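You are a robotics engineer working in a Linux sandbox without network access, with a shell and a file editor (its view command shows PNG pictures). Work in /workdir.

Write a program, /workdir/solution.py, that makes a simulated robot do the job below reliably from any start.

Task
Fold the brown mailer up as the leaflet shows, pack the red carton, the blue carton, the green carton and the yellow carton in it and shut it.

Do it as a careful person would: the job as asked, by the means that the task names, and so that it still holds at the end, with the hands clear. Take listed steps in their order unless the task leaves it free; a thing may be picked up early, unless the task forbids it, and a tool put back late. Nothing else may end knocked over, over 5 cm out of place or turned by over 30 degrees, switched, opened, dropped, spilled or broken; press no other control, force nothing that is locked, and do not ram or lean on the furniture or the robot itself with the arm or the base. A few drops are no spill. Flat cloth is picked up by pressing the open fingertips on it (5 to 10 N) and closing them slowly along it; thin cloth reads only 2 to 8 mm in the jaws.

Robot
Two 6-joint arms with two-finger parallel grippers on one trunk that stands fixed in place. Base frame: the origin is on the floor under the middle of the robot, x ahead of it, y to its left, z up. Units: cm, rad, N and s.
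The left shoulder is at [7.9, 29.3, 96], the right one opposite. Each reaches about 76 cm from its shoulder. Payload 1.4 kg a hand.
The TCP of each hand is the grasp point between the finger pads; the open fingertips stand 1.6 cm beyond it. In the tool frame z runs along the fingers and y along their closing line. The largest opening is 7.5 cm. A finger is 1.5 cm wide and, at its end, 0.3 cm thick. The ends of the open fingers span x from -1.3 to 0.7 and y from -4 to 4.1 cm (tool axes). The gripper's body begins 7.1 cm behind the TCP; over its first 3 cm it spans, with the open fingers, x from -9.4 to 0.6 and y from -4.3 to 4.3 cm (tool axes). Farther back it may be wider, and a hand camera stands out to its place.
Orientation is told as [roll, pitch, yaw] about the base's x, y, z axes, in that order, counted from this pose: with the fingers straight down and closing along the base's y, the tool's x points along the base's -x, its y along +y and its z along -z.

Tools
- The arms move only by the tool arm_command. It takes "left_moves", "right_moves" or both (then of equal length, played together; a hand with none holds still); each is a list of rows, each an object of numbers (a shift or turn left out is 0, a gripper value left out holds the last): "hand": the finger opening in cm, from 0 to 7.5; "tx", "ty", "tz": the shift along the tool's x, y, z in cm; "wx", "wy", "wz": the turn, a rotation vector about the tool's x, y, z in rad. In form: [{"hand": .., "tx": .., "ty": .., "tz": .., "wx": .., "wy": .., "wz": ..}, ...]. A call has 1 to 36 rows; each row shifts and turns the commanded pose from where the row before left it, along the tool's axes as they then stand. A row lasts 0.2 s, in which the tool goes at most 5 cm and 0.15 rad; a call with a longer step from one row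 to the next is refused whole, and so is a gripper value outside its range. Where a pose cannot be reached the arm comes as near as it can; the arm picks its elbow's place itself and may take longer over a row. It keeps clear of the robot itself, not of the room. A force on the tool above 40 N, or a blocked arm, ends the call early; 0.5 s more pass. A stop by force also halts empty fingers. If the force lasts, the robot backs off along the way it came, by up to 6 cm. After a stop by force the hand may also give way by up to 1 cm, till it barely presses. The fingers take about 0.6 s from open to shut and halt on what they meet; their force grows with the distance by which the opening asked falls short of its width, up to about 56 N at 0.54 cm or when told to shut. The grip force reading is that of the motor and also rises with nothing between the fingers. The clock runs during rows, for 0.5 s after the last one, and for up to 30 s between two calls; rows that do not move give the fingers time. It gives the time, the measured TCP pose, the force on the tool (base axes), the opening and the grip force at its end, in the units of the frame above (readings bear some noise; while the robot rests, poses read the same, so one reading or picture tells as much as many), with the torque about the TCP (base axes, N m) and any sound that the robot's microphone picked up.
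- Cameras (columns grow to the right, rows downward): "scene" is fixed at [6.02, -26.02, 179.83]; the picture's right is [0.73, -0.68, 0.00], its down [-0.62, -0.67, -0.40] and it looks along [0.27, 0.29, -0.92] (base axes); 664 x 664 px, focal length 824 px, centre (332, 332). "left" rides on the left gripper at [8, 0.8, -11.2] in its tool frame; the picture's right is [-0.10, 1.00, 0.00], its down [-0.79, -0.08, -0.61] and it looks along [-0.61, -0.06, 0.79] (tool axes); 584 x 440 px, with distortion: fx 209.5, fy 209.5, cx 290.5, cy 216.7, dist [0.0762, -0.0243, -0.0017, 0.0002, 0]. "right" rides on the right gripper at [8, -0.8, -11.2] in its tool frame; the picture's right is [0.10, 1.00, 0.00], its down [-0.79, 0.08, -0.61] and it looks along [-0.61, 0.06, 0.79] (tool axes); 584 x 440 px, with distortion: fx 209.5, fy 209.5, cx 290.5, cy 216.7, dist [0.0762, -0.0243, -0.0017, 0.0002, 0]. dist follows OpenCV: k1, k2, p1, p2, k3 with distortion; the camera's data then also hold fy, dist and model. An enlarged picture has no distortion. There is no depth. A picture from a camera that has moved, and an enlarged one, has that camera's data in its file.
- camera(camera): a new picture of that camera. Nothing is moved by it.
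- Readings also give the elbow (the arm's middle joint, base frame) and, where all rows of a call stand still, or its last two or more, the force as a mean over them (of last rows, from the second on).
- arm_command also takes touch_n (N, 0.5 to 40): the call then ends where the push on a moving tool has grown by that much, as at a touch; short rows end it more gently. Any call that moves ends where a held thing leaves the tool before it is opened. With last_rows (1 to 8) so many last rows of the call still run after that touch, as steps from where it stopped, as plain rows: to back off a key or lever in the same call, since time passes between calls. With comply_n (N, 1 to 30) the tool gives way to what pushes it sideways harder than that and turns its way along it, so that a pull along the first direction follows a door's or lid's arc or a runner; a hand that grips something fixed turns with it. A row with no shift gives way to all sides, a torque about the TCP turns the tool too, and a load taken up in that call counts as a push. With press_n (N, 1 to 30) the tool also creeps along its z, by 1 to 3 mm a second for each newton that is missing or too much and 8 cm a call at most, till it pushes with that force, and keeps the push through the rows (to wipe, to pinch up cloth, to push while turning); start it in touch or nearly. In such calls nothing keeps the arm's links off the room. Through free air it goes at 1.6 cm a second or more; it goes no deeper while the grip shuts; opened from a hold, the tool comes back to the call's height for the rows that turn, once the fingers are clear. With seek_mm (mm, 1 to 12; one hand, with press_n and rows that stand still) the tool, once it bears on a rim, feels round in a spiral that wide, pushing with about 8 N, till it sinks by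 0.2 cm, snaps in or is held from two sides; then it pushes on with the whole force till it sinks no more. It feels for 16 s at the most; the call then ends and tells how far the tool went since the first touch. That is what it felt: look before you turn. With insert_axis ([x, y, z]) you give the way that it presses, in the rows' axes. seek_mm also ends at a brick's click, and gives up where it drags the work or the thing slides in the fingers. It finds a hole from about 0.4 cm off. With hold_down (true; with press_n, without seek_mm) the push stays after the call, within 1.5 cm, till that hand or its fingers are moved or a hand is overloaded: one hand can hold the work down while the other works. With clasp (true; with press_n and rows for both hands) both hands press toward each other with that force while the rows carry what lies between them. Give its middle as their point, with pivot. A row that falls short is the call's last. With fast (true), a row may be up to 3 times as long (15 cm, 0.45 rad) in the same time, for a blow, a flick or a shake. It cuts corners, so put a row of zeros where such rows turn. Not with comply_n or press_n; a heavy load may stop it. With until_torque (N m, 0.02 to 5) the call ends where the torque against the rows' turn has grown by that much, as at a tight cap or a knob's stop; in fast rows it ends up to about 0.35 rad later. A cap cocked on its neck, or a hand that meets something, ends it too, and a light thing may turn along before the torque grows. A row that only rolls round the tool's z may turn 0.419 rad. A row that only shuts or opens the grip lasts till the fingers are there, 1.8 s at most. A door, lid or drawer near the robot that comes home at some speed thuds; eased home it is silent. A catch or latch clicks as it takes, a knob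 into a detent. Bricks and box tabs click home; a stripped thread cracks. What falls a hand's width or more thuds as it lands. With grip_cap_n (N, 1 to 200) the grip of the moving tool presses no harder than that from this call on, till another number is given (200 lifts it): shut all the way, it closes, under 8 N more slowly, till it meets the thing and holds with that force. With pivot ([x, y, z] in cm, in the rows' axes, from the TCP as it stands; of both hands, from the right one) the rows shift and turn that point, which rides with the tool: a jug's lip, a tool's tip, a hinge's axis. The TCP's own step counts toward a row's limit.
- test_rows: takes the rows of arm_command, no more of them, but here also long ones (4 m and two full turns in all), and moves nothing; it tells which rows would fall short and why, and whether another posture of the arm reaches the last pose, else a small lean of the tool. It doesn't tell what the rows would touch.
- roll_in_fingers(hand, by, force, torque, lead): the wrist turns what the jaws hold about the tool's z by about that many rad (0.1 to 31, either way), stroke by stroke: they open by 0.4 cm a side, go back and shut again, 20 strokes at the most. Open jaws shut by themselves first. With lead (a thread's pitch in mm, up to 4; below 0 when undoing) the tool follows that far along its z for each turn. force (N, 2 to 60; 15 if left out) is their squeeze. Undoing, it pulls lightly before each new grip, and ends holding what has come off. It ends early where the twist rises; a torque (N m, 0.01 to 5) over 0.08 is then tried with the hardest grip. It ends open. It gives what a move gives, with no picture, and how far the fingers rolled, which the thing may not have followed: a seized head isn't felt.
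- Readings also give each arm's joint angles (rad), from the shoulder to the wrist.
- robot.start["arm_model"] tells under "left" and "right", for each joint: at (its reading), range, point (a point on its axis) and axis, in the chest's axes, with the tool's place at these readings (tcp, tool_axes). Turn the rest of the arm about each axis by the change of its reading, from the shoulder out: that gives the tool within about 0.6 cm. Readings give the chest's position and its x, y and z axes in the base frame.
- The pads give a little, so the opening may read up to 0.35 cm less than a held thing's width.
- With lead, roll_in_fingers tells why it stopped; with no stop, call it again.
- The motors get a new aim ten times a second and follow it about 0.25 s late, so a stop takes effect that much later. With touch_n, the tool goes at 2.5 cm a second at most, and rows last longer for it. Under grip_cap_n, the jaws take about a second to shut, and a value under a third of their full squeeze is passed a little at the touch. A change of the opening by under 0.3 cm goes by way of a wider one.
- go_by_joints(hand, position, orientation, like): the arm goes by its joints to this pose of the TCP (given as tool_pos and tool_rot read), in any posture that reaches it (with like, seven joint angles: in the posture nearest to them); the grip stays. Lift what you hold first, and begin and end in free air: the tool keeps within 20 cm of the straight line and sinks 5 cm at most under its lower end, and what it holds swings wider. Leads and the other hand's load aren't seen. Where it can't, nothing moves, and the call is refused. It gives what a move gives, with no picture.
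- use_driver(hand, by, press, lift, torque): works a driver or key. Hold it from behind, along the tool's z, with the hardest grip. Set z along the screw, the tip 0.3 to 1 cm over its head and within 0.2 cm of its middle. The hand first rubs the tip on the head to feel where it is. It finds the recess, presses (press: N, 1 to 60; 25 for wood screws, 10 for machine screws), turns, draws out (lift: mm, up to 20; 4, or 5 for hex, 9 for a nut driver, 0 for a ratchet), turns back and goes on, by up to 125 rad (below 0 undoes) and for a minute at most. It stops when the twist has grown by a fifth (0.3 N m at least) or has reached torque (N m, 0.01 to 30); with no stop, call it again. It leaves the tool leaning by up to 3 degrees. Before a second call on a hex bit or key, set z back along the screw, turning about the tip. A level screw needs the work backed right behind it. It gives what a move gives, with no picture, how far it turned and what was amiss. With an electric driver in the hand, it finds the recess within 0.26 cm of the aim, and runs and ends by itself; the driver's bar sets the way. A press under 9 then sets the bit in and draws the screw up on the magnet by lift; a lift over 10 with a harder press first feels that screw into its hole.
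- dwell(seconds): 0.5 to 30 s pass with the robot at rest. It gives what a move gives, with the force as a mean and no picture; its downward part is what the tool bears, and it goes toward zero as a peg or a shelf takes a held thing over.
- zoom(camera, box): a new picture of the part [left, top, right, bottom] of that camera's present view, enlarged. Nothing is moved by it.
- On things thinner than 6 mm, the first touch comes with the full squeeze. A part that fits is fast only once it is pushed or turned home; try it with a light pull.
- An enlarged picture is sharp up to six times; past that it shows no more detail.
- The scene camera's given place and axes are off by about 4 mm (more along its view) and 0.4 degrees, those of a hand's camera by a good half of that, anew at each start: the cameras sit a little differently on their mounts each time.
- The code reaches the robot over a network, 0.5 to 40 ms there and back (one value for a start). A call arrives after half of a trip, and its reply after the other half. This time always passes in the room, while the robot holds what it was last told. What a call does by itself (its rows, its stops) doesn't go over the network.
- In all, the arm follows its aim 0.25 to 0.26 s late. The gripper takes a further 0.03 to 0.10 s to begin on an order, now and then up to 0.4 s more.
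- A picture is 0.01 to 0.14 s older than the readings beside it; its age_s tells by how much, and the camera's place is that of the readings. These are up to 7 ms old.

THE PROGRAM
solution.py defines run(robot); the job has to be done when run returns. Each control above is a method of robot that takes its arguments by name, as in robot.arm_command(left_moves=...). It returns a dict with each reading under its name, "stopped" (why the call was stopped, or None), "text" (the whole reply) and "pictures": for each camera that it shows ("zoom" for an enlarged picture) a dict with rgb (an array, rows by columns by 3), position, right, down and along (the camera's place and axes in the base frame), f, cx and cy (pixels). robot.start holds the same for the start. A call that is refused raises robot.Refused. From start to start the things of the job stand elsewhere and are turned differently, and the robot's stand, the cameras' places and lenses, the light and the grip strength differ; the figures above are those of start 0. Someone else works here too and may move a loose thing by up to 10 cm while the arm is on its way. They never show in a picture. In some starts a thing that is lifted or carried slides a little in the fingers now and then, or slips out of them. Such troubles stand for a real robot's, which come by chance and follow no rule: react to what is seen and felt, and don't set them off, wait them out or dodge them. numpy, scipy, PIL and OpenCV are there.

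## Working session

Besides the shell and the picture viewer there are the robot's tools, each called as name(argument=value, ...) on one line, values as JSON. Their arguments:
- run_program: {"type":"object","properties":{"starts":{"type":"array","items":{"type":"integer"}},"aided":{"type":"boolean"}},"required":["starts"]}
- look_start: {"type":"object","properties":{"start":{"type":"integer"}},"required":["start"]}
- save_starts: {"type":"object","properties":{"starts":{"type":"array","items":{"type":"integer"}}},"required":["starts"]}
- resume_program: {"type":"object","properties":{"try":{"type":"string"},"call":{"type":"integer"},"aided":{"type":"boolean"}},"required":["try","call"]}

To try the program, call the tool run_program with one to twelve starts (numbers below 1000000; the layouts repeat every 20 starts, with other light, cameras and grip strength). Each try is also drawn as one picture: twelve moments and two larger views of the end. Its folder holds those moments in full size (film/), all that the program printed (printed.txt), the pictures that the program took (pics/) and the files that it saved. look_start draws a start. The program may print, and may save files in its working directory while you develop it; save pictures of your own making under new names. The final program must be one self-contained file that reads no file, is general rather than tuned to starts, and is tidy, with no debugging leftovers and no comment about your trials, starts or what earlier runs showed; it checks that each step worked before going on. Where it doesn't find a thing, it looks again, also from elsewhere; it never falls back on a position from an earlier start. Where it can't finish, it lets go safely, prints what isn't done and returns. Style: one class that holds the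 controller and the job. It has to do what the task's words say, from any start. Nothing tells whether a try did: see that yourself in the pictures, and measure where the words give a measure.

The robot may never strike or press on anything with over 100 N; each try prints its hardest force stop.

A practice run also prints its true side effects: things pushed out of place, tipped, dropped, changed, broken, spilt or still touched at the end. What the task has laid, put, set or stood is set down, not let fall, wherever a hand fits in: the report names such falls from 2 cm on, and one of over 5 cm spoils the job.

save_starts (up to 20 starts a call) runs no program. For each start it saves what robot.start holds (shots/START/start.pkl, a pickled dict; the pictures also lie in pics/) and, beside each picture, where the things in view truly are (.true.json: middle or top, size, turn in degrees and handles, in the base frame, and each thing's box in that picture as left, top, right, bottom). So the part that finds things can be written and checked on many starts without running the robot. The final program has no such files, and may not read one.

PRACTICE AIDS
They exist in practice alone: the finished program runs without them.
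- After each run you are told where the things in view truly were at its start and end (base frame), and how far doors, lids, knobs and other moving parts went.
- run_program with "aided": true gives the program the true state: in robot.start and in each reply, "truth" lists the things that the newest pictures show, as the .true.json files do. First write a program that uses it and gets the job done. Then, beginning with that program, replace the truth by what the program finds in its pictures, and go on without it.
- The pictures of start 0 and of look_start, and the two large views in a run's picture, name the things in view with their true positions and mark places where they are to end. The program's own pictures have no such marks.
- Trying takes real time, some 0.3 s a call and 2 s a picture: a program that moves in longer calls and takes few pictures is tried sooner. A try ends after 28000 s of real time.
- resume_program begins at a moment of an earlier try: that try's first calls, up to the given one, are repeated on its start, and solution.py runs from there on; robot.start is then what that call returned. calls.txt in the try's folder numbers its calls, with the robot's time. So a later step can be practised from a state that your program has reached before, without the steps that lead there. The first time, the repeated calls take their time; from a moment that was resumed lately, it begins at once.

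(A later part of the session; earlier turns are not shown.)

View /workdir/runs/098_start138/film.png

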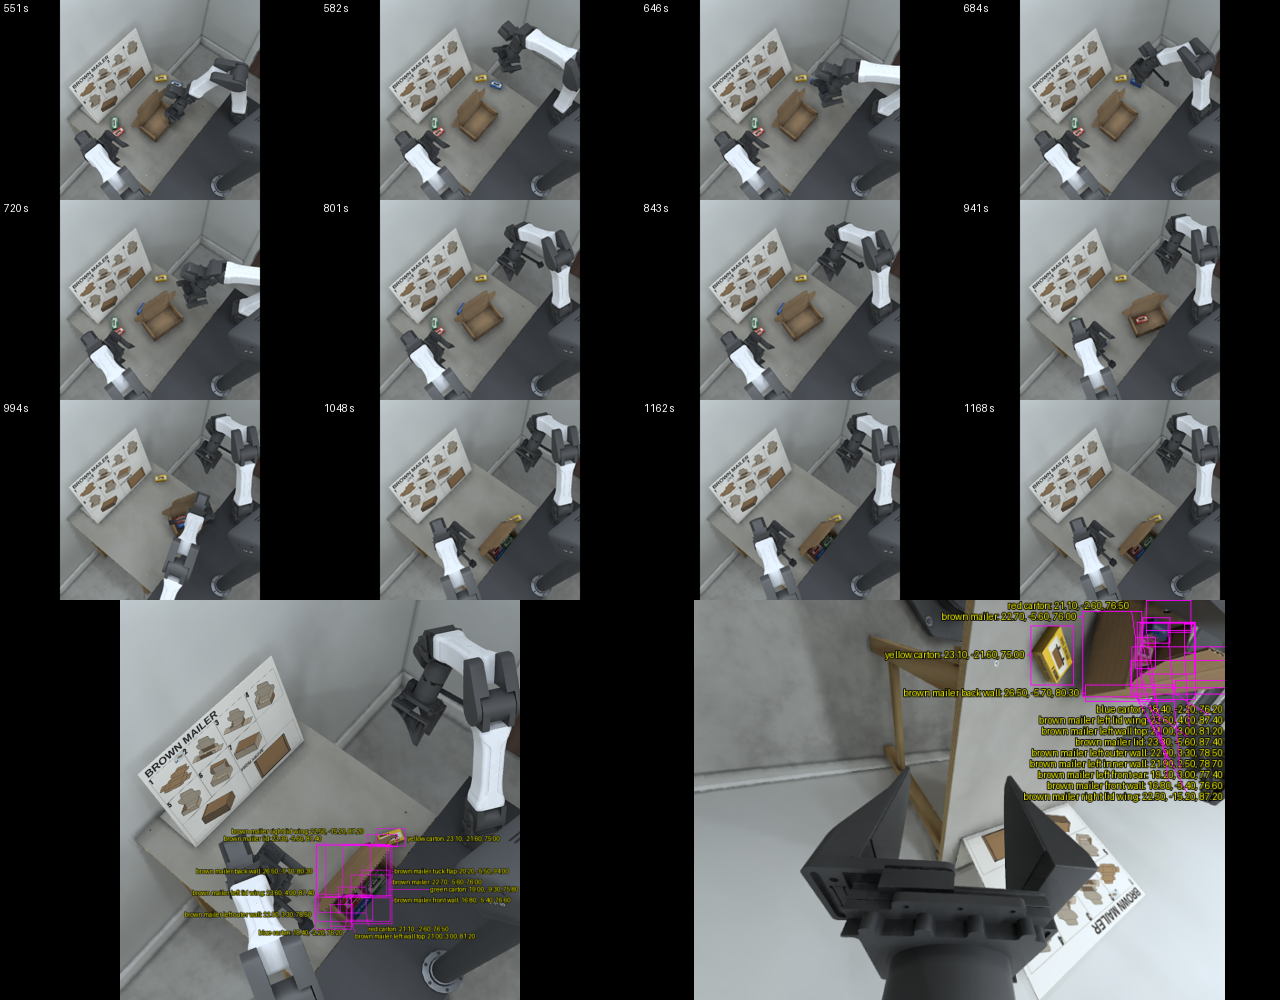

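```bash
cd /workdir && ls runs/098_start138 | head -20; cat src/z_dev.py; wc runs/098_start138/*.txt
```

```text
calls.txt
film
film.png
log.txt
pics
printed.txt
rec
solution.py


# ======================================================================== DEV
import pickle, sys, base64, traceback, os
np.set_printoptions(suppress=True, linewidth=250, precision=2)
TN = {'front wall': 'front', 'back wall': 'back', 'lid': 'lid', 'tuck flap': 'tuck'}
SH = {'base': 'tip', 'front': 'F', 'back': 'B', 'lid': 'Lid', 'tuck': 'T'}
for s_ in SIDES:
    for a_, b_, c_ in (('front ear', 'front ear', 'fe'), ('back ear', 'back ear', 'be'), ('outer wall', 'outer', 'o'), ('wall top', 'top', 't'), ('inner wall', 'inner', 'i'), ('lid wing', 'wing', 'w')):
        TN[NAME[s_] + ' ' + a_] = (b_, s_); SH[b_, s_] = NAME[s_][0].upper() + c_
fm = lambda v, d=1: ','.join('%.*f' % (d, x + 0) for x in v)
class Tap:
    def __init__(t, r, job): t.r = r; t.job = job; t.start = r.start; t.Refused = r.Refused; t.n = 0
    def __getattr__(t, k):
        def f(**kw):
            t.n += 1; out = getattr(t.r, k)(**kw); t.job.absorb(out); t.job.keep(k, kw, out); return out
        return f
class Dev(MailerJob):
    def __init__(s, robot):
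        s.log = open('log.txt', 'w'); s.T = dict(fold=dict.fromkeys(HINGES, 0.), cartons={}); s.shown = dict(s.T['fold']); s.recs = []; s.stand_in = type(robot).__name__ == 'Sim'
        tap = Tap(robot, s)
        if STATE:
            d = pickle.loads(base64.b64decode(STATE)); tap.n = d.pop('n'); s.__dict__.update(thaw(d)); s.robot = tap; s.close_up = {}
            for a in s.arm.values(): vars(a).setdefault('adrift', False)
        else: MailerJob.__init__(s, tap)
        s.absorb(robot.start)
    def say(s, *a): print(*a, file=s.log, flush=True)
    def absorb(s, out):
        s.fresh = set()
        for t in out.get('truth', []):
            if t['name'] == 'brown mailer': s.T['raw'] = vec(*t['centre'][:2], (t['yaw'] + 180) % 180 - 90)
            if 'map' in s.T and 'centre' in t and 'yaw' in t:
                (a, A), (b, B) = map(frame, s.T['map']); t = dict(t, centre=(a + A @ B.T @ (t['centre'] - b)).tolist(), yaw=t['yaw'] + s.T['map'][0][2] - s.T['map'][1][2])
            if t['name'] == 'brown mailer': s.T['box'] = vec(*t['centre'][:2], (t['yaw'] + 180) % 180 - 90); s.T['z'] = t['centre'][2] - 74; s.T['tilt'] = s.T['fold']['base'] = t['tilt']; s.fresh.add('box')
            elif 'now' in t: s.T['fold'][TN[t['name'][13:]]] = t['now']; s.fresh.add(TN[t['name'][13:]]); s.T.setdefault('when', {})[TN[t['name'][13:]]] = s.robot.n
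            elif t['name'].endswith('carton'): s.T['cartons'][t['name'][:-7]] = t
    def keep(s, k, kw, out):
        if k in ('zoom', 'camera') and out.get('pictures') and SAVE:
            pic = dict(list(out['pictures'].values())[0]); pic['rgb'] = cv2.imencode('.png', pic['rgb'])[1]
            os.makedirs('rec', exist_ok=True); pickle.dump(dict(n=s.robot.n, k=k, kw=kw, pic=pic, truth=out.get('truth'), T=s.T, state=s.frozen()), open('rec/%04d.pkl' % s.robot.n, 'wb'))
    def tr(s, full=False):
        if 'box' not in s.T: return ''
        o = 'box %s/%.0f' % (fm(s.T['box']), s.T['tilt'])
        for k, a in list(s.T['fold'].items())[1:]:
            if abs(a - s.shown[k]) > 2 or (full and abs(a) > 1.5): o += ' %s=%.0f' % (SH[k], a); s.shown[k] = a
        return o
    def caller(s):
        f = sys._getframe(2)
        while f.f_code.co_name in ('go', 'move', 'settle'): f = f.f_back
        return f.f_code.co_name
    def move(s, ways, **kw):
        h = list(ways)[0]
        if s.caller() in SPLIT and len(ways) == 1 and len(ways[h]) > 1:
            for w in ways[h][:-1]: s.move({h: [w]}, **dict(kw, wait=0)); PICS and s.view(SCENE, corners(frame(s.box)[0] + 10 * Z, vec(9, 14, 12)))
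            return s.move({h: ways[h][-1:]}, **kw)
        try: MailerJob.move(s, ways, **kw)
        finally:
            h = list(ways)[0]; L = s.reading; a = s.aim(h).p; F = s.to_box(h, frame(s.box)[0] + L[NAME[h] + '_contact_force']).p; st = s.solve(h, *s.arm[h].aim[:2], s.arm[h].q)[1]
            s.say('%d %.0f %s %s @%s e%s F%s w%.2f' % (s.robot.n, L['t'], s.caller(), NAME[h][0], fm(a), fm(s.tip(h) - a), fm(F, 0), s.width(h)), 'STRAIN%d' % st if st > 4 else '', s.tr())
            if s.stand_in and s.caller() in SNAP: s.robot.r.snap(s.caller())
    def play(s, rows, options):
        out = MailerJob.play(s, rows, options); x = [l for l in s.reading['text'].split('\n') if 'heard' in l or 'HIT' in l]
        s.absorb(s.reading)
        if out[0] or x: s.say('  !!', (out[0] or '').replace("(the readings are from after the stop)", "")[:150], *x)
        return out
    def frozen(s):
        return freeze({k: v for k, v in s.__dict__.items() if k not in ('log', 'recs', 'robot', 'stand_in', 'steps', 'close_up')} | dict(n=s.robot.n, reading={k: v for k, v in s.reading.items() if k != 'pictures'}))
    def mark(s, name):
        pickle.dump(s.frozen(), open('state_%s.pkl' % name, 'wb')); s.say('== MARK', name, 'call', s.robot.n, 't', s.reading['t'], s.tr(True))
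        if s.stand_in: s.robot.r.dump(name)
    def until(s, what, *a, **k):
        s.say('--', what); MailerJob.until(s, what, *a, **k)
    def blind(s): return s.stand_in and not RENDER
    def true_cartons(s):
        return {c: Block(vec(*t['centre'][:2], t['yaw']), CARTON) for c, t in s.T['cartons'].items()}
    def survey(s):
        if not s.blind(): return MailerJob.survey(s)
        s.box = s.T['box']; s.cartons = s.true_cartons(); o, A = frame(s.box)
        P = np.vstack([o + p.outline @ A.T for p in PANELS.values()] + [block_points(c) for c in s.cartons.values()])[:, :2]; s.table = np.array([P.min(0), P.max(0)]); s.leaflet = vec(s.box[0] + 31, s.box[1]); s.lead = s.lead_hand(); s.choose_work_place()
    def look(s, *hinges):
        s.asked = hinges; s.looks = getattr(s, 'looks', 0) + 1
        if s.blind(): s.robot.zoom()
        elif TRUTH: s.mailer_views(s.state(), 3)
        else:
            n0 = s.robot.n; pri = dict(s.fold)
            try: MailerJob.look(s, *hinges)
            except InterruptedError:
                if not GUARD: s.say('  GUARD LOST', n0 + 1); raise
                s.say('  GUARD lost')
            if s.robot.n - n0 > 3: s.say('  WIDE look', n0 + 1, s.robot.n - n0)
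        if TRUTH or s.blind(): s.box = s.T['box'] + NOISE * np.random.randn(3) * [.1, .1, .5]; s.fold.update(s.T['fold']); s.say('  look', s.tr(), *['[%s=%.0f%s]' % (SH[h], s.fold[h], '' if s.robot.n - s.T.get('when', {}).get(h, 0) < 4 else '?') for h in hinges])
        else:
            new = lambda h: h == 'base' or s.T.get('when', {}).get(h, 0) > n0
            s.say('  look', n0 + 1, fm(s.box), *['[%s=%.0f]' % (SH[h], s.fold[h]) for h in hinges], *(['| err', fm(s.box - s.T['box'])] + ['%s%+.0f%s' % (SH[h], s.fold[h] - a, '' if new(h) else '?') for h, a in s.T['fold'].items() if abs(s.fold[h] - a) > (2 if h in hinges else 5) and (new(h) or h in hinges)] if 'box' in s.T else []))
            if 'box' in s.T:
                bad = [h for h, a in s.T['fold'].items() if new(h) and abs(s.fold[h] - a) > (25 if h[0] in ('top', 'inner') else 12)]
                far = np.abs((s.box - s.T['box']) * [1, 1, .25]).max() > .8
                if bad or far: s.say('  GUARD', n0 + 1, 'pose' * bool(far), *['%s %.0f>%.0f(%.0f)' % (SH[h], pri[h], s.fold[h], s.T['fold'][h]) for h in bad])
                if far and GUARD: s.box = s.T['box']
                if GUARD: s.fold.update({h: s.T['fold'][h] for h in s.T['fold'] if h in bad or (far and new(h))})
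    def find_cartons(s, *a):
        if s.blind(): s.look(); s.cartons = s.true_cartons()
        else: MailerJob.find_cartons(s, *a)
        s.say('  cartons', *['%s %s/%.0f' % (c, fm(s.to_box(1, frame(b.pose)[0]).p[:2]), (b.pose[2] - s.box[2]) % 180) for c, b in s.cartons.items()])
    def see_carton(s, eye, colour, guess):
        if s.blind(): return 0, s.true_cartons()[colour]
        m, b = MailerJob.see_carton(s, eye, colour, guess)
        if b: s.say('  see', NAME[eye], '%.2f' % m, s.cerr(colour, b), '' if b.size[2] == 2 else 'TIPPED')
        return m, b
    def cerr(s, c, b):
        if c not in s.T['cartons']: return c + ' ?'
        e = b.pose - s.true_cartons()[c].pose; e[2] = (e[2] + 90) % 180 - 90; return c + ' ' + fm(e)
    def find_blank(s, *a):
        MailerJob.find_blank(s, *a); s.say('  blank', fm(s.box, 2), s.tr(), 'leaflet', s.leaflet)
        if 'raw' in s.T: s.T['map'] = s.box.copy(), s.T['raw']; s.T['box'] = s.box.copy()
    def calibrate(s, h):
        global fit_arm; keep = fit_arm; got = []
        def spy(arm, sg): got[:] = sg; return keep(arm, sg)
        fit_arm = spy
        try: ok = MailerJob.calibrate(s, h)
        finally: fit_arm = keep
        arm = s.arm[h]; E = []
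        for q, seen in got:
            p, R = true_pose(arm, q, arm.fit); c = mounted(arm.lens, p, R, arm.fit); W = seen.R @ c.R.T; E.append(np.r_[seen.p + W @ (p - c.p) - p, np.degrees(rotation_vector(W))])
        s.say('  CAL', NAME[h], len(got), 'rms', fm(np.std(E, 0), 2), 'fit', fm(arm.fit, 1)); return ok
    def view(s, eye, points=None):
        f = sys._getframe(1); who = []
        while f.f_back: who.append(f.f_code.co_name); f = f.f_back
        s.why = dict(eye=eye, who=who, hinges=getattr(s, 'asked', ())); return MailerJob.view(s, eye, points)
def freeze(x):
    if isinstance(x, SimpleNamespace): return ('__ns', freeze(vars(x)))
    if hasattr(x, '_fields'): return ('__nt', type(x).__name__, [freeze(v) for v in x])
    if isinstance(x, dict): return {k: freeze(v) for k, v in x.items()}
    return [freeze(v) for v in x] if isinstance(x, list) else x
def thaw(x):
    if isinstance(x, tuple) and len(x) and isinstance(x[0], str):
        if x[0] == '__ns': return SimpleNamespace(**thaw(x[1]))
        if x[0] == '__nt': return globals()[x[1]](*thaw(x[2]))
    if isinstance(x, dict): return {k: thaw(v) for k, v in x.items()}
    return [thaw(v) for v in x] if isinstance(x, list) else x
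GUARD = False; ANCHOR = False; SPLIT = (); PICS = False; RENDER = False; STATE = None; TRUTH = True; SAVE = True; NOISE = 0; SNAP = (); FIRST = 0; LAST = 9; EXTRA = None
def run(robot):
    j = Dev(robot); globals()['print'] = lambda *a, **k: __import__('builtins').print(*a, **(k or dict(file=j.log, flush=True)))
    try:
        if ANCHOR: [j.anchor(h) for h in SIDES if not j.arm[h].holds]
        steps = [(name, lambda k=k, step=step: (step(), j.mark(k + 1))) for k, (name, step) in list(enumerate(j.steps()))[FIRST:LAST]]
        j.steps = lambda: steps; j.run()
        if EXTRA: EXTRA(j)
    except Exception:
        j.say('FAILED', ''.join(traceback.format_exc().splitlines(True)[-1 if sys.exc_info()[0] is RuntimeError else -8:]))
    j.say('END', j.tr(True))
  875  3500 18489 runs/098_start138/calls.txt
  410  3688 29433 runs/098_start138/log.txt
    0     0     0 runs/098_start138/printed.txt
 1285  7188 47922 total
```

```bash
cd /workdir && cat src/g_job.py
```

```text
    # ------------------------------------------------------------------ the job

    def recover(self):
        """Lets go and takes both hands clear, from wherever trouble has left them."""
        for s in self.leaving_order():
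            self.escape(s)

    def until(self, what, done, action, s, *hinges, tries=4):
        """Repeats an action of one hand until a look at some hinges shows that it has worked."""
        for attempt in range(tries):
            if done():
                return
            try:
                action(attempt)
                self.withdraw(s)
            except InterruptedError as trouble:
                print(f'{what}: {trouble}')
                self.recover()
            self.look(*hinges)
        if not done():
            raise RuntimeError(f'{what} did not work')

    def set_crease(self, s, hinge, action, angle, least, wanted, most):
        """Bends a hinge to an angle, and farther each time, until it comes to rest at `least` or more."""
        completed = []

        def bend(attempt):
            nonlocal angle
            if attempt - 1 in completed and self.fold[hinge] > least - 25:
                angle = min(angle + (wanted - self.fold[hinge]) / 0.62, most)
            action(angle)
            completed.append(attempt)
        name = hinge if isinstance(hinge, str) else f'{NAME[hinge[1]]} {hinge[0]}'
        self.until(f'folding the {name}', lambda: self.fold[hinge] >= least, bend, s, hinge)

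    def handle_carton(self, colour, action):
        """Does something with a carton and looks where it lies then.  Gives False if it is out of reach."""
        before = self.cartons[colour].pose
        try:
            if not action(colour):
                return False
            self.free_hands()
            self.find_cartons([colour])
        except InterruptedError as trouble:
            print(f'moving the {colour} carton: {trouble}')
            self.recover()
            self.look()
            self.find_cartons()
        self.confirmed = colour if np.linalg.norm((self.cartons[colour].pose - before)[:2]) < 1 else None
        return True

    def make_room(self):
        self.free_hands()
        for colour in 5 * COLOURS:
            if self.in_the_way(self.cartons[colour], self.work):
                self.handle_carton(colour, self.clear_away)

    def near_hand(self):
        """The hand toward which the mailer lies or is turned."""
        return LEFT if self.box[1] + 3 * self.box[2] > 0 else RIGHT

    def lead_hand(self):
        """The hand that gets at its back ear more easily."""
        def cost(s):
            pry = Way(vec(7.3, 15.5, 0.3), stance(inward=15), 4)
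            return self.strain(s, pry) + self.to_base(s, pry).p[0] / 5 - 5 * min(self.room(s, pry, None), 1)
        return min(SIDES, key=cost)

    def raise_back(self):
        s = self.lead
        self.until('lifting the back wall', lambda: self.fold['back'] > 22,
                   lambda attempt: self.lift_back(s, attempt), s, 'back', ('back ear', s), tries=12)
        s = self.near_hand()
        self.set_crease(s, 'back', lambda angle: self.fold_back(s, angle), 151, 84.5, 88, 162)

    def raise_front(self):
        s = self.near_hand()
        self.until('lifting the front wall', lambda: self.fold['front'] > 30, lambda _: self.lift_front(s), s, 'front')
        s = self.near_hand()
        self.set_crease(s, 'front', lambda angle: self.fold_front(s, angle), 148, 84, 88, 162)

    def fold_ears(self):
        for s, wall in product(SIDES, END):
            self.set_crease(s, (wall + ' ear', s), lambda angle: self.fold_ear(s, wall, angle),
                            140 + 5 * END[wall], 60, 78, 160)

    def fold_sides(self):
        for s in SIDES[::-1]:
            self.until(f'raising the {NAME[s]} wall', lambda: self.fold['outer', s] > 25, lambda _: self.raise_flap(s),
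                       s, ('outer', s))
            self.until(f'locking the {NAME[s]} wall', lambda: s in self.latched, lambda _: self.lock_side(s),
                       s, ('outer', s), ('top', s), ('inner', s), tries=6)

    def pack_cartons(self):
        self.free_hands()
        self.find_cartons()
        for _ in range(24):
            waiting = [colour for colour in COLOURS if not self.is_packed(self.cartons[colour])]
            if not waiting:
                return
            if not any(self.handle_carton(colour, action)
                       for colour in waiting for action in (self.pack, self.fetch, self.make_way)):
                raise RuntimeError(f'the {waiting[0]} carton cannot be reached')
        raise RuntimeError('the cartons could not all be packed')

    def fold_flaps(self):
        self.work[0] = min(self.work[0], self.leaflet[0] - 22)
        self.set_crease(LEFT, 'tuck', lambda angle: self.fold_tuck(LEFT, angle), 96, 50, 58, 108)
        for s in SIDES:
            self.set_crease(s, ('wing', s), lambda angle: self.fold_wing(s, angle), 163, 85, 93, 170)

    def shut(self):
        s = self.near_hand()
        self.until('lowering the lid', lambda: self.fold['lid'] > 18, lambda _: self.lower_lid(s), s, 'lid', 'tuck')
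        self.until('tucking the lid in', lambda: self.fold['lid'] > 62, lambda _: self.tuck_in(s),
                   s, 'lid', 'tuck', tries=6)
        self.press_lid(s)
        self.withdraw(s)
        self.go(s, Way(), wait=5)
        self.look('lid', 'tuck')
        if self.fold['lid'] < 86:
            raise InterruptedError('the lid does not stay shut')

    def steps(self):
        return [('find the mailer and the cartons', self.survey), ('make room', self.make_room),
                ('raise the back wall', self.raise_back), ('raise the front wall', self.raise_front),
                ('fold the ears in', self.fold_ears), ('lock the side walls', self.fold_sides),
                ('pack the cartons', self.pack_cartons), ('fold the wings and the tuck', self.fold_flaps),
                ('shut the lid', self.shut)]

    def run(self):
        steps, setbacks = self.steps(), 0
        while steps and setbacks < 6:
            try:
                if setbacks:
                    self.recover()
                steps[0][1]()
                steps, setbacks = steps[1:], 0
            except (InterruptedError, self.robot.Refused) as trouble:
                print(f'{steps[0][0]}: {trouble}')
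                setbacks += 1
            except RuntimeError as trouble:
                print(f'Giving up: {trouble}.')
                break
        with suppress(RuntimeError, self.robot.Refused):
            self.recover()
        undone = ', '.join(name for name, _ in steps)
        print(f'Not done: {undone}.' if undone else 'The mailer is folded, packed and shut.')


def run(robot):
    MailerJob(robot).run()
```

```bash
cd /workdir && grep -n "STAGED" runs/098_start138/log.txt; awk '/STAGED/{f=1} f' runs/098_start138/log.txt | grep -v " park \| withdraw \| approach \|  see \| travel " | cut -c1-170 | head -190
```

```text
92:STAGED
STAGED
  cartons red 8.7,21.2/95 blue 12.2,4.3/113 green 14.2,19.4/152 yellow 21.2,-14.7/60
FOUND blue -0.1,0.0,-0.5
523 770 pick l @13.4,5.9,7.0 e-0.0,-0.2,-0.1 F-3,1,1 w3.18  box 35.0,-9.4,-14.3/0
moving the blue carton: the blue carton is not where it was
  look 527 34.9,-9.4,-14.7 | err -0.1,0.0,-0.4
  cartons red 8.9,21.1/95 blue 12.3,4.5/113 green 14.1,19.4/152 yellow 21.2,-14.6/60
TRY True
AFTER blue -0.0,0.2,-0.2
  cartons red 8.9,21.1/95 blue 12.0,4.4/113 green 14.1,19.5/152 yellow 21.2,-14.6/60
603 847 pick l @8.9,21.1,5.8 e0.1,-0.1,0.2 F-4,0,0 w7.46  box 35.0,-9.4,-14.3/0
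605 848 pick l @8.8,21.1,0.8 e-0.3,0.1,0.1 F-1,0,2 w7.46  box 35.0,-9.4,-14.3/0
606 850 pick l @8.8,21.1,0.8 e0.0,0.1,0.1 F-2,0,1 w6.06  box 35.0,-9.4,-14.3/0
607 852 pick l @8.8,21.1,3.8 e0.0,0.1,-0.2 F0,-0,-3 w6.06  box 35.0,-9.4,-14.3/0
608 854 bring l @-3.0,16.0,4.0 e-0.1,-0.1,0.2 F-3,1,-1 w6.06  box 35.0,-9.4,-14.3/0
609 856 put_down l @-3.0,16.0,1.0 e-0.2,-0.0,0.1 F-0,-0,1 w6.06  box 35.0,-9.4,-14.3/0
610 857 put_down l @-3.0,16.0,1.0 e-0.0,-0.1,0.0 F-3,1,0 w6.94  box 35.0,-9.4,-14.3/0
  look 613 34.9,-9.4,-14.7 | err -0.1,-0.0,-0.4
  cartons red -3.0,15.8/66 blue 12.0,4.4/113 green 14.1,19.5/152 yellow 21.2,-14.6/60
618 866 pick l @-3.0,15.8,5.8 e-0.2,-0.1,0.0 F-3,2,1 w5.81  box 35.0,-9.4,-14.3/0
620 867 pick l @-3.2,15.9,0.8 e-0.5,0.1,0.3 F-0,-0,2 w5.81  box 35.0,-9.4,-14.3/0
621 870 pick l @-3.2,15.9,0.8 e-0.3,-0.1,0.1 F0,0,2 w3.05  box 35.0,-9.4,-14.3/0
622 871 pick l @-3.2,15.9,3.8 e0.1,-0.2,0.0 F1,-0,-3 w3.05  box 35.0,-9.4,-14.3/0
  look 623 35.0,-9.4,-14.7 | err -0.0,-0.0,-0.4
625 879 bring l @-0.3,3.3,8.2 e-0.4,0.0,0.1 F-4,2,1 w3.05  box 35.0,-9.4,-14.3/0
626 881 pack l @1.8,3.4,3.8 e-0.2,0.2,-0.0 F-4,3,0 w3.05  box 35.0,-9.4,-14.3/0
627 882 pack l @1.8,3.4,3.8 e0.2,-0.3,0.3 F-3,2,2 w3.05  box 35.0,-9.4,-14.3/0
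628 882 pack l @1.8,3.4,3.8 e0.1,-0.2,0.2 F0,-0,1 w3.05  box 35.0,-9.4,-14.3/0
629 884 put_down l @2.3,3.4,1.5 e-0.3,0.0,0.1 F-5,2,4 w3.05  box 35.0,-9.4,-14.3/0
630 886 put_down l @2.3,3.4,1.5 e-0.1,-0.1,0.2 F-1,2,1 w3.88  box 35.0,-9.4,-14.3/0
  look 634 35.0,-9.4,-14.7 | err -0.0,0.0,-0.4
  cartons red 2.2,2.9/89 blue 12.0,4.4/113 green 14.1,19.5/152 yellow 21.2,-14.6/60
640 903 pick r @12.0,-4.4,7.3 e-0.2,0.2,0.1 F-7,3,-1 w3.19 STRAIN20 box 35.0,-9.4,-14.3/0
642 905 pick r @12.2,-4.5,2.3 e0.0,-0.2,0.2 F-0,-0,1 w3.19  box 35.0,-9.4,-14.3/0
643 907 pick r @12.2,-4.5,2.3 e0.2,-0.3,0.1 F6,-3,6 w1.95  box 35.0,-9.4,-14.3/0
644 909 pick r @12.2,-4.5,5.3 e0.1,-0.1,-0.3 F6,-3,-1 w1.94 STRAIN4 box 35.0,-9.4,-14.3/0
646 912 bring r @-3.0,-16.0,5.4 e-0.2,0.4,-0.2 F3,-3,-2 w1.94  box 27.9,-6.5,5.7/0 Lid=2
647 913 put_down r @-3.0,-16.0,2.4 e-0.2,0.1,0.2 F-1,3,4 w1.94  box 27.7,-6.6,4.7/0
648 915 put_down r @-3.0,-16.0,2.4 e-0.2,0.1,0.2 F0,0,1 w2.86  box 27.6,-6.6,5.7/0
  WIDE look 652 9
  look 652 25.0,-18.0,-29.1 | err -0.0,0.1,0.2
  cartons red 5.9,15.7/103 blue -2.6,26.8/105 green 13.3,34.7/166 yellow 28.7,3.5/75
663 935 pick l @5.9,15.7,5.8 e-0.1,-0.3,0.0 F-0,0,2 w5.78  box 25.0,-18.0,-29.3/0
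moving the red carton: the hand does not see the red carton clearly
  look 668 25.0,-18.0,-29.2 | err -0.0,0.1,0.1
  cartons red 2.4,2.7/87 blue -2.9,27.0/104 green 13.3,34.8/166 yellow 28.6,3.5/75
689 956 pick l @-2.9,27.0,7.0 e-0.2,-0.2,-0.0 F0,0,1 w4.57  box 25.0,-18.0,-29.3/0
691 957 pick l @-2.8,26.8,2.0 e-0.4,-0.1,0.2 F-1,0,2 w4.57  box 25.0,-18.0,-29.3/0
692 960 pick l @-2.8,26.8,2.0 e-0.2,-0.1,0.1 F1,-0,3 w1.91  box 25.0,-18.0,-29.3/0
693 961 pick l @-2.8,26.8,5.0 e-0.0,-0.0,0.1 F1,1,-3 w1.91  box 25.0,-18.0,-29.3/0
  look 694 25.1,-18.0,-29.2 | err 0.0,-0.0,0.1
696 965 bring l @-1.5,3.4,9.3 e-0.5,-0.1,0.0 F-4,3,-1 w1.91  box 25.0,-18.0,-29.3/0
697 967 pack l @-1.7,3.4,5.0 e-0.5,0.0,-0.0 F0,0,2 w1.91  box 25.0,-18.0,-29.3/0
698 967 pack l @-1.7,3.4,5.0 e-0.1,-0.2,0.0 F-4,3,1 w1.91  box 25.0,-18.0,-29.3/0
699 968 pack l @-1.7,3.4,5.0 e0.1,-0.1,0.0 F-4,4,-0 w1.91  box 25.0,-18.0,-29.3/0
700 970 put_down l @-1.5,3.4,2.7 e0.5,-0.0,0.1 F-5,3,-1 w1.91  box 25.0,-18.0,-29.3/0
701 972 put_down l @-1.5,3.4,2.7 e0.5,-0.0,0.1 F-1,0,1 w2.77  box 25.0,-18.0,-29.3/0
  look 705 25.0,-18.0,-29.2 | err -0.0,0.1,0.1
  cartons red 2.4,2.7/87 blue -0.6,3.0/88 green 13.3,34.8/166 yellow 28.6,3.5/75
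710 983 pick l @13.3,34.8,5.8 e-0.2,-0.2,0.2 F-3,-0,1 w5.80  box 25.0,-18.0,-29.3/0
712 985 pick l @13.3,35.2,0.8 e-0.4,-0.2,0.2 F0,0,2 w5.80  box 25.0,-18.0,-29.3/0
713 988 pick l @13.3,35.2,0.8 e-0.1,-0.1,0.2 F-1,-0,2 w3.09  box 25.0,-18.0,-29.3/0
714 989 pick l @13.3,35.2,3.8 e-0.0,-0.0,-0.0 F1,-1,-3 w3.09  box 25.0,-18.0,-29.3/0
  look 715 25.1,-18.0,-29.2 | err 0.0,0.0,0.1
717 994 bring l @-0.3,-3.2,8.2 e-0.4,-0.2,0.1 F-3,2,0 w3.09  box 25.0,-18.0,-29.3/0
718 996 pack l @1.8,-4.0,3.8 e-0.1,-0.0,0.1 F-5,4,0 w3.09  box 25.0,-18.0,-29.3/0
719 997 pack l @1.8,-4.0,3.8 e-0.0,-0.1,0.2 F-6,4,0 w3.09  box 25.0,-18.0,-29.3/0
720 998 pack l @1.8,-4.0,3.8 e-0.1,-0.2,0.1 F-5,4,1 w3.09  box 25.0,-18.0,-29.3/0
721 1000 put_down l @2.3,-3.2,1.5 e0.3,-0.2,0.5 F-5,4,3 w3.09  box 25.2,-18.1,-28.3/3 Lid=-2
722 1001 put_down l @2.3,-3.2,1.5 e0.4,-0.3,0.4 F-2,1,2 w3.98  box 26.2,-18.7,-29.3/0
  look 726 26.3,-18.6,-29.1 | err 0.0,0.0,0.2
  cartons red 1.0,2.6/86 blue -2.0,3.0/88 green 1.3,-4.2/96 yellow 27.2,3.4/75
732 1016 pick r @27.2,-3.4,5.8 e0.0,-0.2,-0.1 F-5,2,-1 w5.82  box 26.2,-18.7,-29.3/0
734 1017 pick r @27.3,-3.4,0.8 e-0.3,0.1,-0.2 F-1,1,2 w5.82  box 26.2,-18.7,-29.3/0
735 1020 pick r @27.3,-3.4,0.8 e0.2,-0.0,-0.3 F-4,2,1 w3.07  box 26.2,-18.7,-29.3/0
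736 1022 pick r @27.3,-3.4,3.8 e0.1,-0.0,-0.3 F0,-1,-3 w3.07  box 26.2,-18.7,-29.3/0
  look 737 26.3,-18.7,-29.1 | err 0.0,-0.0,0.2
  !! out of reach, approached as far as the arm can: row 15 (row 15: the arm would meet the robot's body; short by 0.8 cm and 0.017 rad)
  !! out of reach, approached as far as the arm can: row 1 (row 1: the arm would meet the robot's body; short by 2.5 cm and 0.017 rad)
  !! out of reach, approached as far as the arm can: row 1 (row 1: the arm would meet the robot's body; short by 4.6 cm and 0.035 rad)
  !! out of reach, approached as far as the arm can: row 1 (row 1: the arm would meet the robot's body; short by 4.5 cm and 0.087 rad)
743 1030 bring r @-1.5,3.3,8.2 e-0.8,1.8,-0.2 F4,2,3 w3.07  box 25.9,-10.3,-30.3/23 B=91 Lid=12 Rw=24
744 1032 pack r @-1.7,4.0,3.8 e0.1,0.3,-0.2 F2,0,5 w3.07  box 24.3,-8.0,-17.3/13 Lid=18 Rt=84 Ri=95 Rw=34
745 1032 pack r @-1.7,4.0,3.8 e0.2,0.1,-0.2 F2,1,3 w3.07  box 24.1,-7.7,-15.3/13 Lid=15
746 1033 pack r @-1.7,4.0,3.8 e0.2,-0.0,-0.3 F5,0,2 w3.07  box 24.0,-7.7,-15.3/13
747 1035 put_down r @-1.5,3.3,1.5 e-0.3,0.5,-0.1 F8,2,15 w3.10  box 22.7,-6.8,-12.3/1 Lid=12 Rw=30
748 1036 put_down r @-1.5,3.3,1.5 e-0.1,-0.0,-0.5 F3,2,4 w3.98  box 22.2,-6.3,-8.3/1
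  !! out of reach, approached as far as the arm can: row 12 (row 12: the arm would meet the robot's body; short by 0.8 cm and 0.07 rad)
  !! out of reach, approached as far as the arm can: row 1 (row 1: the arm would meet the robot's body; short by 1.2 cm and 0.087 rad)
766 1056 look l @-4.0,27.0,22.0 e0.3,0.1,-0.0 F-4,-1,-2 w7.46  box 22.8,-5.4,-2.3/22
  !! out of reach, approached as far as the arm can: row 8 (row 8: the arm would meet the robot's body; short by 0.7 cm and 0.052 rad)
767 1058 look r @-4.0,27.0,22.0 e0.8,-0.3,-0.4 F1,0,1 w7.51 STRAIN27 box 22.8,-5.4,-2.3/22
774 1064 look l @4.0,20.0,30.0 e0.1,0.1,-0.1 F-6,0,-3 w7.46  box 22.8,-5.4,-2.3/22
775 1066 look r @4.0,20.0,30.0 e0.8,-0.0,0.5 F-2,-0,-2 w7.51 STRAIN42 box 22.8,-5.4,-2.3/22
  GUARD LOST 757
moving the yellow carton: the mailer cannot be made out
  !! out of reach, approached as far as the arm can: row 5 (row 5: the arm would meet the robot's body; short by 1.2 cm and 0.052 rad)
798 1086 look l @-4.0,27.0,22.0 e0.0,0.1,-0.0 F-4,-1,-1 w7.46  box 22.8,-5.4,-2.3/22
  !! out of reach, approached as far as the arm can: row 8 (row 8: the arm would meet the robot's body; short by 0.9 cm and 0.052 rad)
799 1089 look r @-4.0,27.0,22.0 e0.8,-0.5,-0.4 F1,0,1 w7.51 STRAIN27 box 22.8,-5.4,-2.3/22
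806 1095 look l @4.0,20.0,30.0 e0.1,-0.2,0.1 F-7,0,-3 w7.46  box 22.8,-5.4,-2.3/21
807 1097 look r @4.0,20.0,30.0 e0.8,0.1,0.2 F-2,0,-3 w7.51 STRAIN42 box 22.8,-5.4,-2.3/21
  GUARD LOST 789
pack the cartons: the mailer cannot be made out
  !! out of reach, approached as far as the arm can: row 5 (row 5: the arm would meet the robot's body; short by 0.9 cm and 0.052 rad)
  cartons red -12.1,10.5/117 blue -14.7,9.2/109 green -10.7,4.2/117 yellow -1.3,-4.1/84
FAILED     ~~~~~~~~~~~^^
  File "solution.py", line 2086, in <lambda>
    steps = [(name, lambda k=k, step=step: (step(), j.mark(k + 1))) for k, (name, step) in list(enumerate(j.steps()))[FIRST:LAST]]
                                            ~~~~^^
  File "solution.py", line 2104, in pc
    s.free_hands(); s.find_cartons(); h,c,g,place,there=staging(s)
                                      ^^^^^^^^^^^^^^^^^
TypeError: cannot unpack non-iterable NoneType object

END box 22.8,-5.4,-2.3/21 F=88 B=91 Lid=3 Lfe=89 Lbe=90 Lo=90 Lt=81 Li=98 Rfe=89 Rbe=89 Ro=90 Rt=84 Ri=95 Rw=15
```

```bash
cd /workdir && cat src/b_ctrl.py
```

```text
class MailerJob:
    """The controller of the two arms and the job they do.

    A step that meets trouble raises InterruptedError and is tried again; one that
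    cannot be done raises RuntimeError, which ends the job.
    """

    def __init__(self, robot):
        self.robot = robot
        self.reading = robot.start
        self.arm = {s: self.make_arm(s) for s in SIDES}
        for s in SIDES:
            self.accept_pose(s)
        self.scene = self.given_scene = camera_of(robot.start['pictures']['scene'])
        self.grey = {eye: grey_of(robot.start['pictures'][NAME[eye]]) for eye in NAME}
        self.box = np.zeros(3)                  # x, y and yaw of the mailer
        self.work = np.zeros(3)                 # where it is folded and packed
        self.fold = dict.fromkeys(HINGES, 0.0)  # its hinges' angles
        self.locking = None                     # the side whose tab was last worked at
        self.latched = set()                    # sides whose tab has clicked home
        self.cartons = {}                       # colour: where that carton was last seen
        self.slots = {}                         # colour: u and v at which that carton was packed
        self.close_up = {}                      # colour: how a hand has just seen that carton, where it had moved
        self.confirmed = None                   # the carton that a second look has found unmoved
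        self.table = None                       # corners of the area known to be table
        self.leaflet = None                     # x and y of the middle of its foot
        self.lead = LEFT                        # the hand that first lifts the blank

    # ------------------------------------------------------------------ controller

    def make_arm(self, s):
        """An arm's model and state.  `fit` holds its calibration."""
        model = self.reading['arm_model'][NAME[s]]
        chest = np.array(self.reading['chest position'])
        tool = Rotation.from_matrix(np.transpose(model['tool_axes'])).as_matrix()
        lens = camera_of(self.reading['pictures'][NAME[s]])
        p, R = self.read_pose(s)
        return SimpleNamespace(
            home_q=np.array(model['at'])[JOINTS], limits=np.array(model['range'])[JOINTS],
            points=np.array(model['point'])[JOINTS] + chest, axes=unit(np.array(model['axis'])[JOINTS]),
            home_p=chest + model['tcp'] + TIP * tool[:, 2], home_R=tool, fit=np.zeros(24),
            lens=lens._replace(p=R.T @ (lens.p - p), R=R.T @ lens.R),
            aim=Way(grip=min(self.width(s), 7.5), force=np.zeros(3)), holds=None, way_out=[], trail=[], adrift=False)

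    def read_pose(self, s):
        R = Rotation.from_euler('xyz', self.reading[NAME[s] + '_tool_rot']).as_matrix() @ DOWN
        return self.reading[NAME[s] + '_tool_pos'] + TIP * R[:, 2], R

    def read_joints(self, s):
        guess = np.array(self.reading[NAME[s] + '_joint angles'])[JOINTS]
        return inverse(self.arm[s], *self.read_pose(s), guess, margin=-1)[0]

    def width(self, s):
        return self.reading[NAME[s] + '_gripper_width']

    def load(self, s, q, force):
        """The joint torques with which a fingertip exerts a force."""
        tip, _, points, axes = forward(self.arm[s], q)
        return np.cross(axes, tip - points) @ force / 100

    def hand_pose(self, s):
        """Where a hand really is, in the base frame."""
        arm, q = self.arm[s], self.read_joints(s)
        return true_pose(arm, q - FLEX * self.load(s, q, arm.aim.force), arm.fit)

    def accept_pose(self, s):
        """Takes the pose that a hand has as the one it was sent to."""
        arm = self.arm[s]
        arm.aim = Way(*self.hand_pose(s), arm.aim.grip, np.zeros(3))
        arm.q, arm.sent, arm.lead = self.read_joints(s), Way(*self.read_pose(s)), np.zeros(6)

    def to_base(self, s, way):
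        """A waypoint in a hand's mirrored box frame, given in the base frame."""
        origin, axes = frame(self.box)
        mirror = vec(1, s, 1)
        p, R, force = (None if part is None else axes * mirror @ part for part in (way.p, way.R, way.force))
        return Way(None if p is None else origin + p, None if R is None else R * mirror, way.grip, force)

    def to_box(self, s, p, R=DOWN):
        """A pose in the base frame, given as a waypoint in a hand's mirrored box frame."""
        origin, axes = frame(self.box)
        mirror = vec(1, s, 1)
        return Way((p - origin) @ axes * mirror, (axes * mirror).T @ R * mirror)

    def tip(self, s):
        return self.to_box(s, *self.hand_pose(s)).p

    def aim(self, s):
        return self.to_box(s, *self.arm[s].aim[:2])

    def solve(self, s, p, R, q):
        """True joint angles for a pose in the base frame, and the degrees by which it is missed."""
        tilt, shift = stand_error(self.arm[s].fit)
        return inverse(self.arm[s], tilt.T @ (p - shift), tilt.T @ R, q)

    def strain(self, s, way):
        """By how many degrees a hand's axes must give way for it to reach a waypoint."""
        return self.solve(s, *self.to_base(s, way)[:2], EASY)[1]

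    def plan(self, s, ways, step):
        """Commanded tip, axes and opening, row by row, that take a hand through waypoints."""
        arm, commands = self.arm[s], []
        for way in ways:
            old = arm.aim
            new = arm.aim = off_beam(Way(*(a if b is None else b for a, b in zip(old, self.to_base(s, way)))))
            swing = rotation_vector(new.R @ old.R.T)
            count = int(np.ceil(max(1, np.linalg.norm(new.p - old.p) / step,
                                    np.linalg.norm(swing) / (0.125 * min(1, step)),
                                    np.linalg.norm(new.force - old.force) / 4)))
            notches = int(abs(new.grip - old.grip) / 0.32)      # the jaws make no smaller steps
            if not notches:
                arm.aim = new._replace(grip=old.grip)
            for part in np.arange(1, count + 1) / count:
                grip = old.grip + (new.grip - old.grip) * np.ceil(part * notches) / max(notches, 1)
                arm.trail.append(between(old, new._replace(grip=grip), part))
                q = self.solve(s, *arm.trail[-1][:2], arm.q)[0]
                arm.lead = np.clip(arm.lead + 3 * (q - arm.q), -FRICTION / STIFFNESS, FRICTION / STIFFNESS)
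                arm.q = q
                push = self.load(s, q, old.force + part * (new.force - old.force)) * (1 / STIFFNESS + FLEX)
                order = q - joint_error(arm, q, arm.fit) + arm.lead + push
                order = np.clip(order, arm.limits[:, 0] + 0.02, arm.limits[:, 1] - 0.02)
                commands.append(Way(*forward(arm, order)[:2], round(float(np.clip(grip, 0, 7.5)), 2)))
        return commands

    def rows(self, s, commands):
        """The rows of arm_command for a list of commands, each with its place in that list."""
        arm, rows = self.arm[s], []
        for index, (p, R, grip, _) in enumerate(commands):
            old_p, old_R, old_grip, _ = arm.sent
            shift = p - TIP * R[:, 2] - (old_p - TIP * old_R[:, 2])
            swing = rotation_vector(old_R.T @ R)
            count = int(np.ceil(max(1, np.linalg.norm(shift) / 4.95, np.linalg.norm(swing) / 0.148)))
            for k in range(count):
                values = np.r_[shift @ old_R @ rotation(swing * k / count), swing] / count
                row = dict(zip(('tx', 'ty', 'tz', 'wx', 'wy', 'wz'), values.tolist()))
                rows.append((index, row if grip == old_grip else dict(row, hand=grip)))
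            arm.sent = Way(p, R, grip)
        return rows

    def move(self, ways, step=4.0, wait=0.0, carrying=False, **options):
        """Takes each hand in `ways` through its waypoints at `step` cm a row, then waits."""
        def are_within(distance):
            return all(np.linalg.norm(self.tip(s) - self.aim(s).p) < distance for s in ways)
        trodden = {s: len(self.arm[s].trail) for s in ways}
        commands = {s: self.plan(s, ways[s], step) for s in ways}
        count = max(map(len, commands.values())) + round(wait / 0.2)
        commands = {s: (found + found[-1:] * count)[:count] for s, found in commands.items()}
        done = 0
        for _ in range(9):
            rows = {s: self.rows(s, found[done:]) for s, found in commands.items()}
            trouble, row = self.play({s: [row for _, row in found] for s, found in rows.items()}, options)
            if not trouble:
                if are_within(3.3):
                    return
                trouble, done = 'something is in the way of the hand', count
                break
            done += min(found[min(row, len(found) - 1)][0] for found in rows.values())
            short = re.search(r'out of reach.*short by ([\d.]+) cm', trouble)
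            for s in ways:
                asked, reached = commands[s][done], Way(*self.read_pose(s))
                part = float(short[1]) / np.linalg.norm(asked.p - reached.p) if short else 1
                self.arm[s].sent = between(asked, reached, min(part, 1))
            if short and are_within(1):
                return
            if short and done + 1 < count:
                done += 1
            elif 'left the tool' not in trouble or carrying:
                break
        for s in ways:
            del self.arm[s].trail[trodden[s] + done:]
        if done < count:
            for s in SIDES:
                self.accept_pose(s)
        raise InterruptedError(trouble)

    def play(self, rows, options):
        """Sends rows to the robot.  Gives why it stopped, if it did, and in which row."""
        count = max(map(len, rows.values()))
        for first in range(0, count, 36):
            last = min(first + 36, count)
            moves = {NAME[s] + '_moves': (found + [{'tx': 0.0}] * count)[first:last] for s, found in rows.items()}
            self.reading = self.robot.arm_command(**moves, **options)
            text = self.reading['text']
            if self.locking and 'click' in text:
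                self.latched.add(self.locking)
            short = re.search(r'out of reach.*', text)
            trouble = self.reading['stopped'] or (short and short.group())
            if trouble:
                for arm in self.arm.values():
                    arm.adrift = True
                row = re.search(r'row (\d+)', trouble)
                return trouble, (first + int(row.group(1)) if row else last) - 1
        return None, count

    def go(self, s, *ways, **options):
        self.move({s: ways}, **options)

    def settle(self, s, way, **options):
        """Goes to a waypoint in free air; gives the force that makes up for what it is missed by."""
        trim = np.zeros(3)
        for _ in range(3):
            self.go(s, way._replace(force=trim), **options)
            miss = (way.p - self.tip(s)) * vec(1, 1, 0)
            if np.linalg.norm(miss) < 0.12:
                break
            trim = np.clip(trim + 1.8 * miss, -1.5, 1.5)
        return trim

    def approach(self, s, *ways):
        """Goes through free air to the work, and notes the way to come back by."""
        self.arm[s].way_out = [Way(way.p, way.R) for way in reversed(ways)]
        self.go(s, *ways)

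    def lookout(self, s):
        """The waypoint from which an idle hand watches the mailer."""
        p = vec(max(self.box[0], 31), self.box[1] + 24 * s, TABLE + 14)
        return self.to_box(s, p, stance(inward=30 * s))._replace(grip=7.5)

    def leaving_order(self):
        """Both hands: the one that is farther in first, unless it holds the mailer."""
        return sorted(SIDES, key=lambda s: (self.arm[s].holds not in (None, *COLOURS), self.tip(s)[1]))

    def withdraw(self, s):
        """Lets go of whatever a hand holds or presses, and takes it back to its lookout."""
        arm = self.arm[s]
        if arm.aim.force.any():
            self.go(s, Way(force=0 * Z))
        if arm.holds in ('front', 'lid', 'ear'):
            self.go(s, Way(grip=4.0), wait=0.4)
        ways, arm.holds, arm.way_out = arm.way_out, None, []
        if ways:
            self.go(s, ways[0], step=1.5)
        if ways or np.linalg.norm(self.aim(s).p - self.lookout(s).p) > 3:
            self.go(s, *ways[1:], self.lookout(s), grip_cap_n=200)
        arm.trail = []
        if arm.adrift:
            self.anchor(s)

    def anchor(self, s):
        """Commands a free hand's pose absolutely.  Rows are relative, and a stop leaves their origin in doubt."""
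        p, R, _, _ = self.arm[s].sent
        self.reading = self.robot.go_by_joints(
            hand=NAME[s], position=(p - TIP * R[:, 2]).tolist(), like=self.reading[NAME[s] + '_joint angles'],
            orientation=Rotation.from_matrix(R @ DOWN).as_euler('xyz').tolist())
        self.arm[s].adrift = False

    def escape(self, s):
        """After trouble: takes a hand back the way it came, or else straight up.  A carton is put back where it was."""
        arm, here = self.arm[s], self.tip(s)
        back = [self.to_box(s, p, R)._replace(grip=grip) for p, R, grip, _ in arm.trail[::-1]]
        while back[1:] and np.linalg.norm(back[1].p - here) < np.linalg.norm(back[0].p - here) + 0.01:
            del back[0]
        loaded = arm.holds in COLOURS and self.width(s) > 1.5
        unload = [way for way in back if loaded and way.grip]
        for attempt in range(4):
            if attempt or arm.holds in COLOURS and not loaded:
                p, R, _, _ = self.aim(s)
                clear = p - 2 * R[:, 2] + max(3, 9 - p[2]) * Z
                aside = Way(vec(clear[0], max(clear[1], 20), clear[2]))
                over = Way(unload[0].p + 8 * Z, unload[0].R) if unload else aside
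                arm.way_out = [Way(clear), over, *[Way(way.p) for way in unload[:1]], *unload]
            elif back and (loaded or not arm.holds):
                arm.way_out = back
            try:
                return self.withdraw(s)
            except InterruptedError as trouble:
                print(f'freeing the {NAME[s]} hand: {trouble}')
        raise RuntimeError(f'the {NAME[s]} hand is stuck')
```

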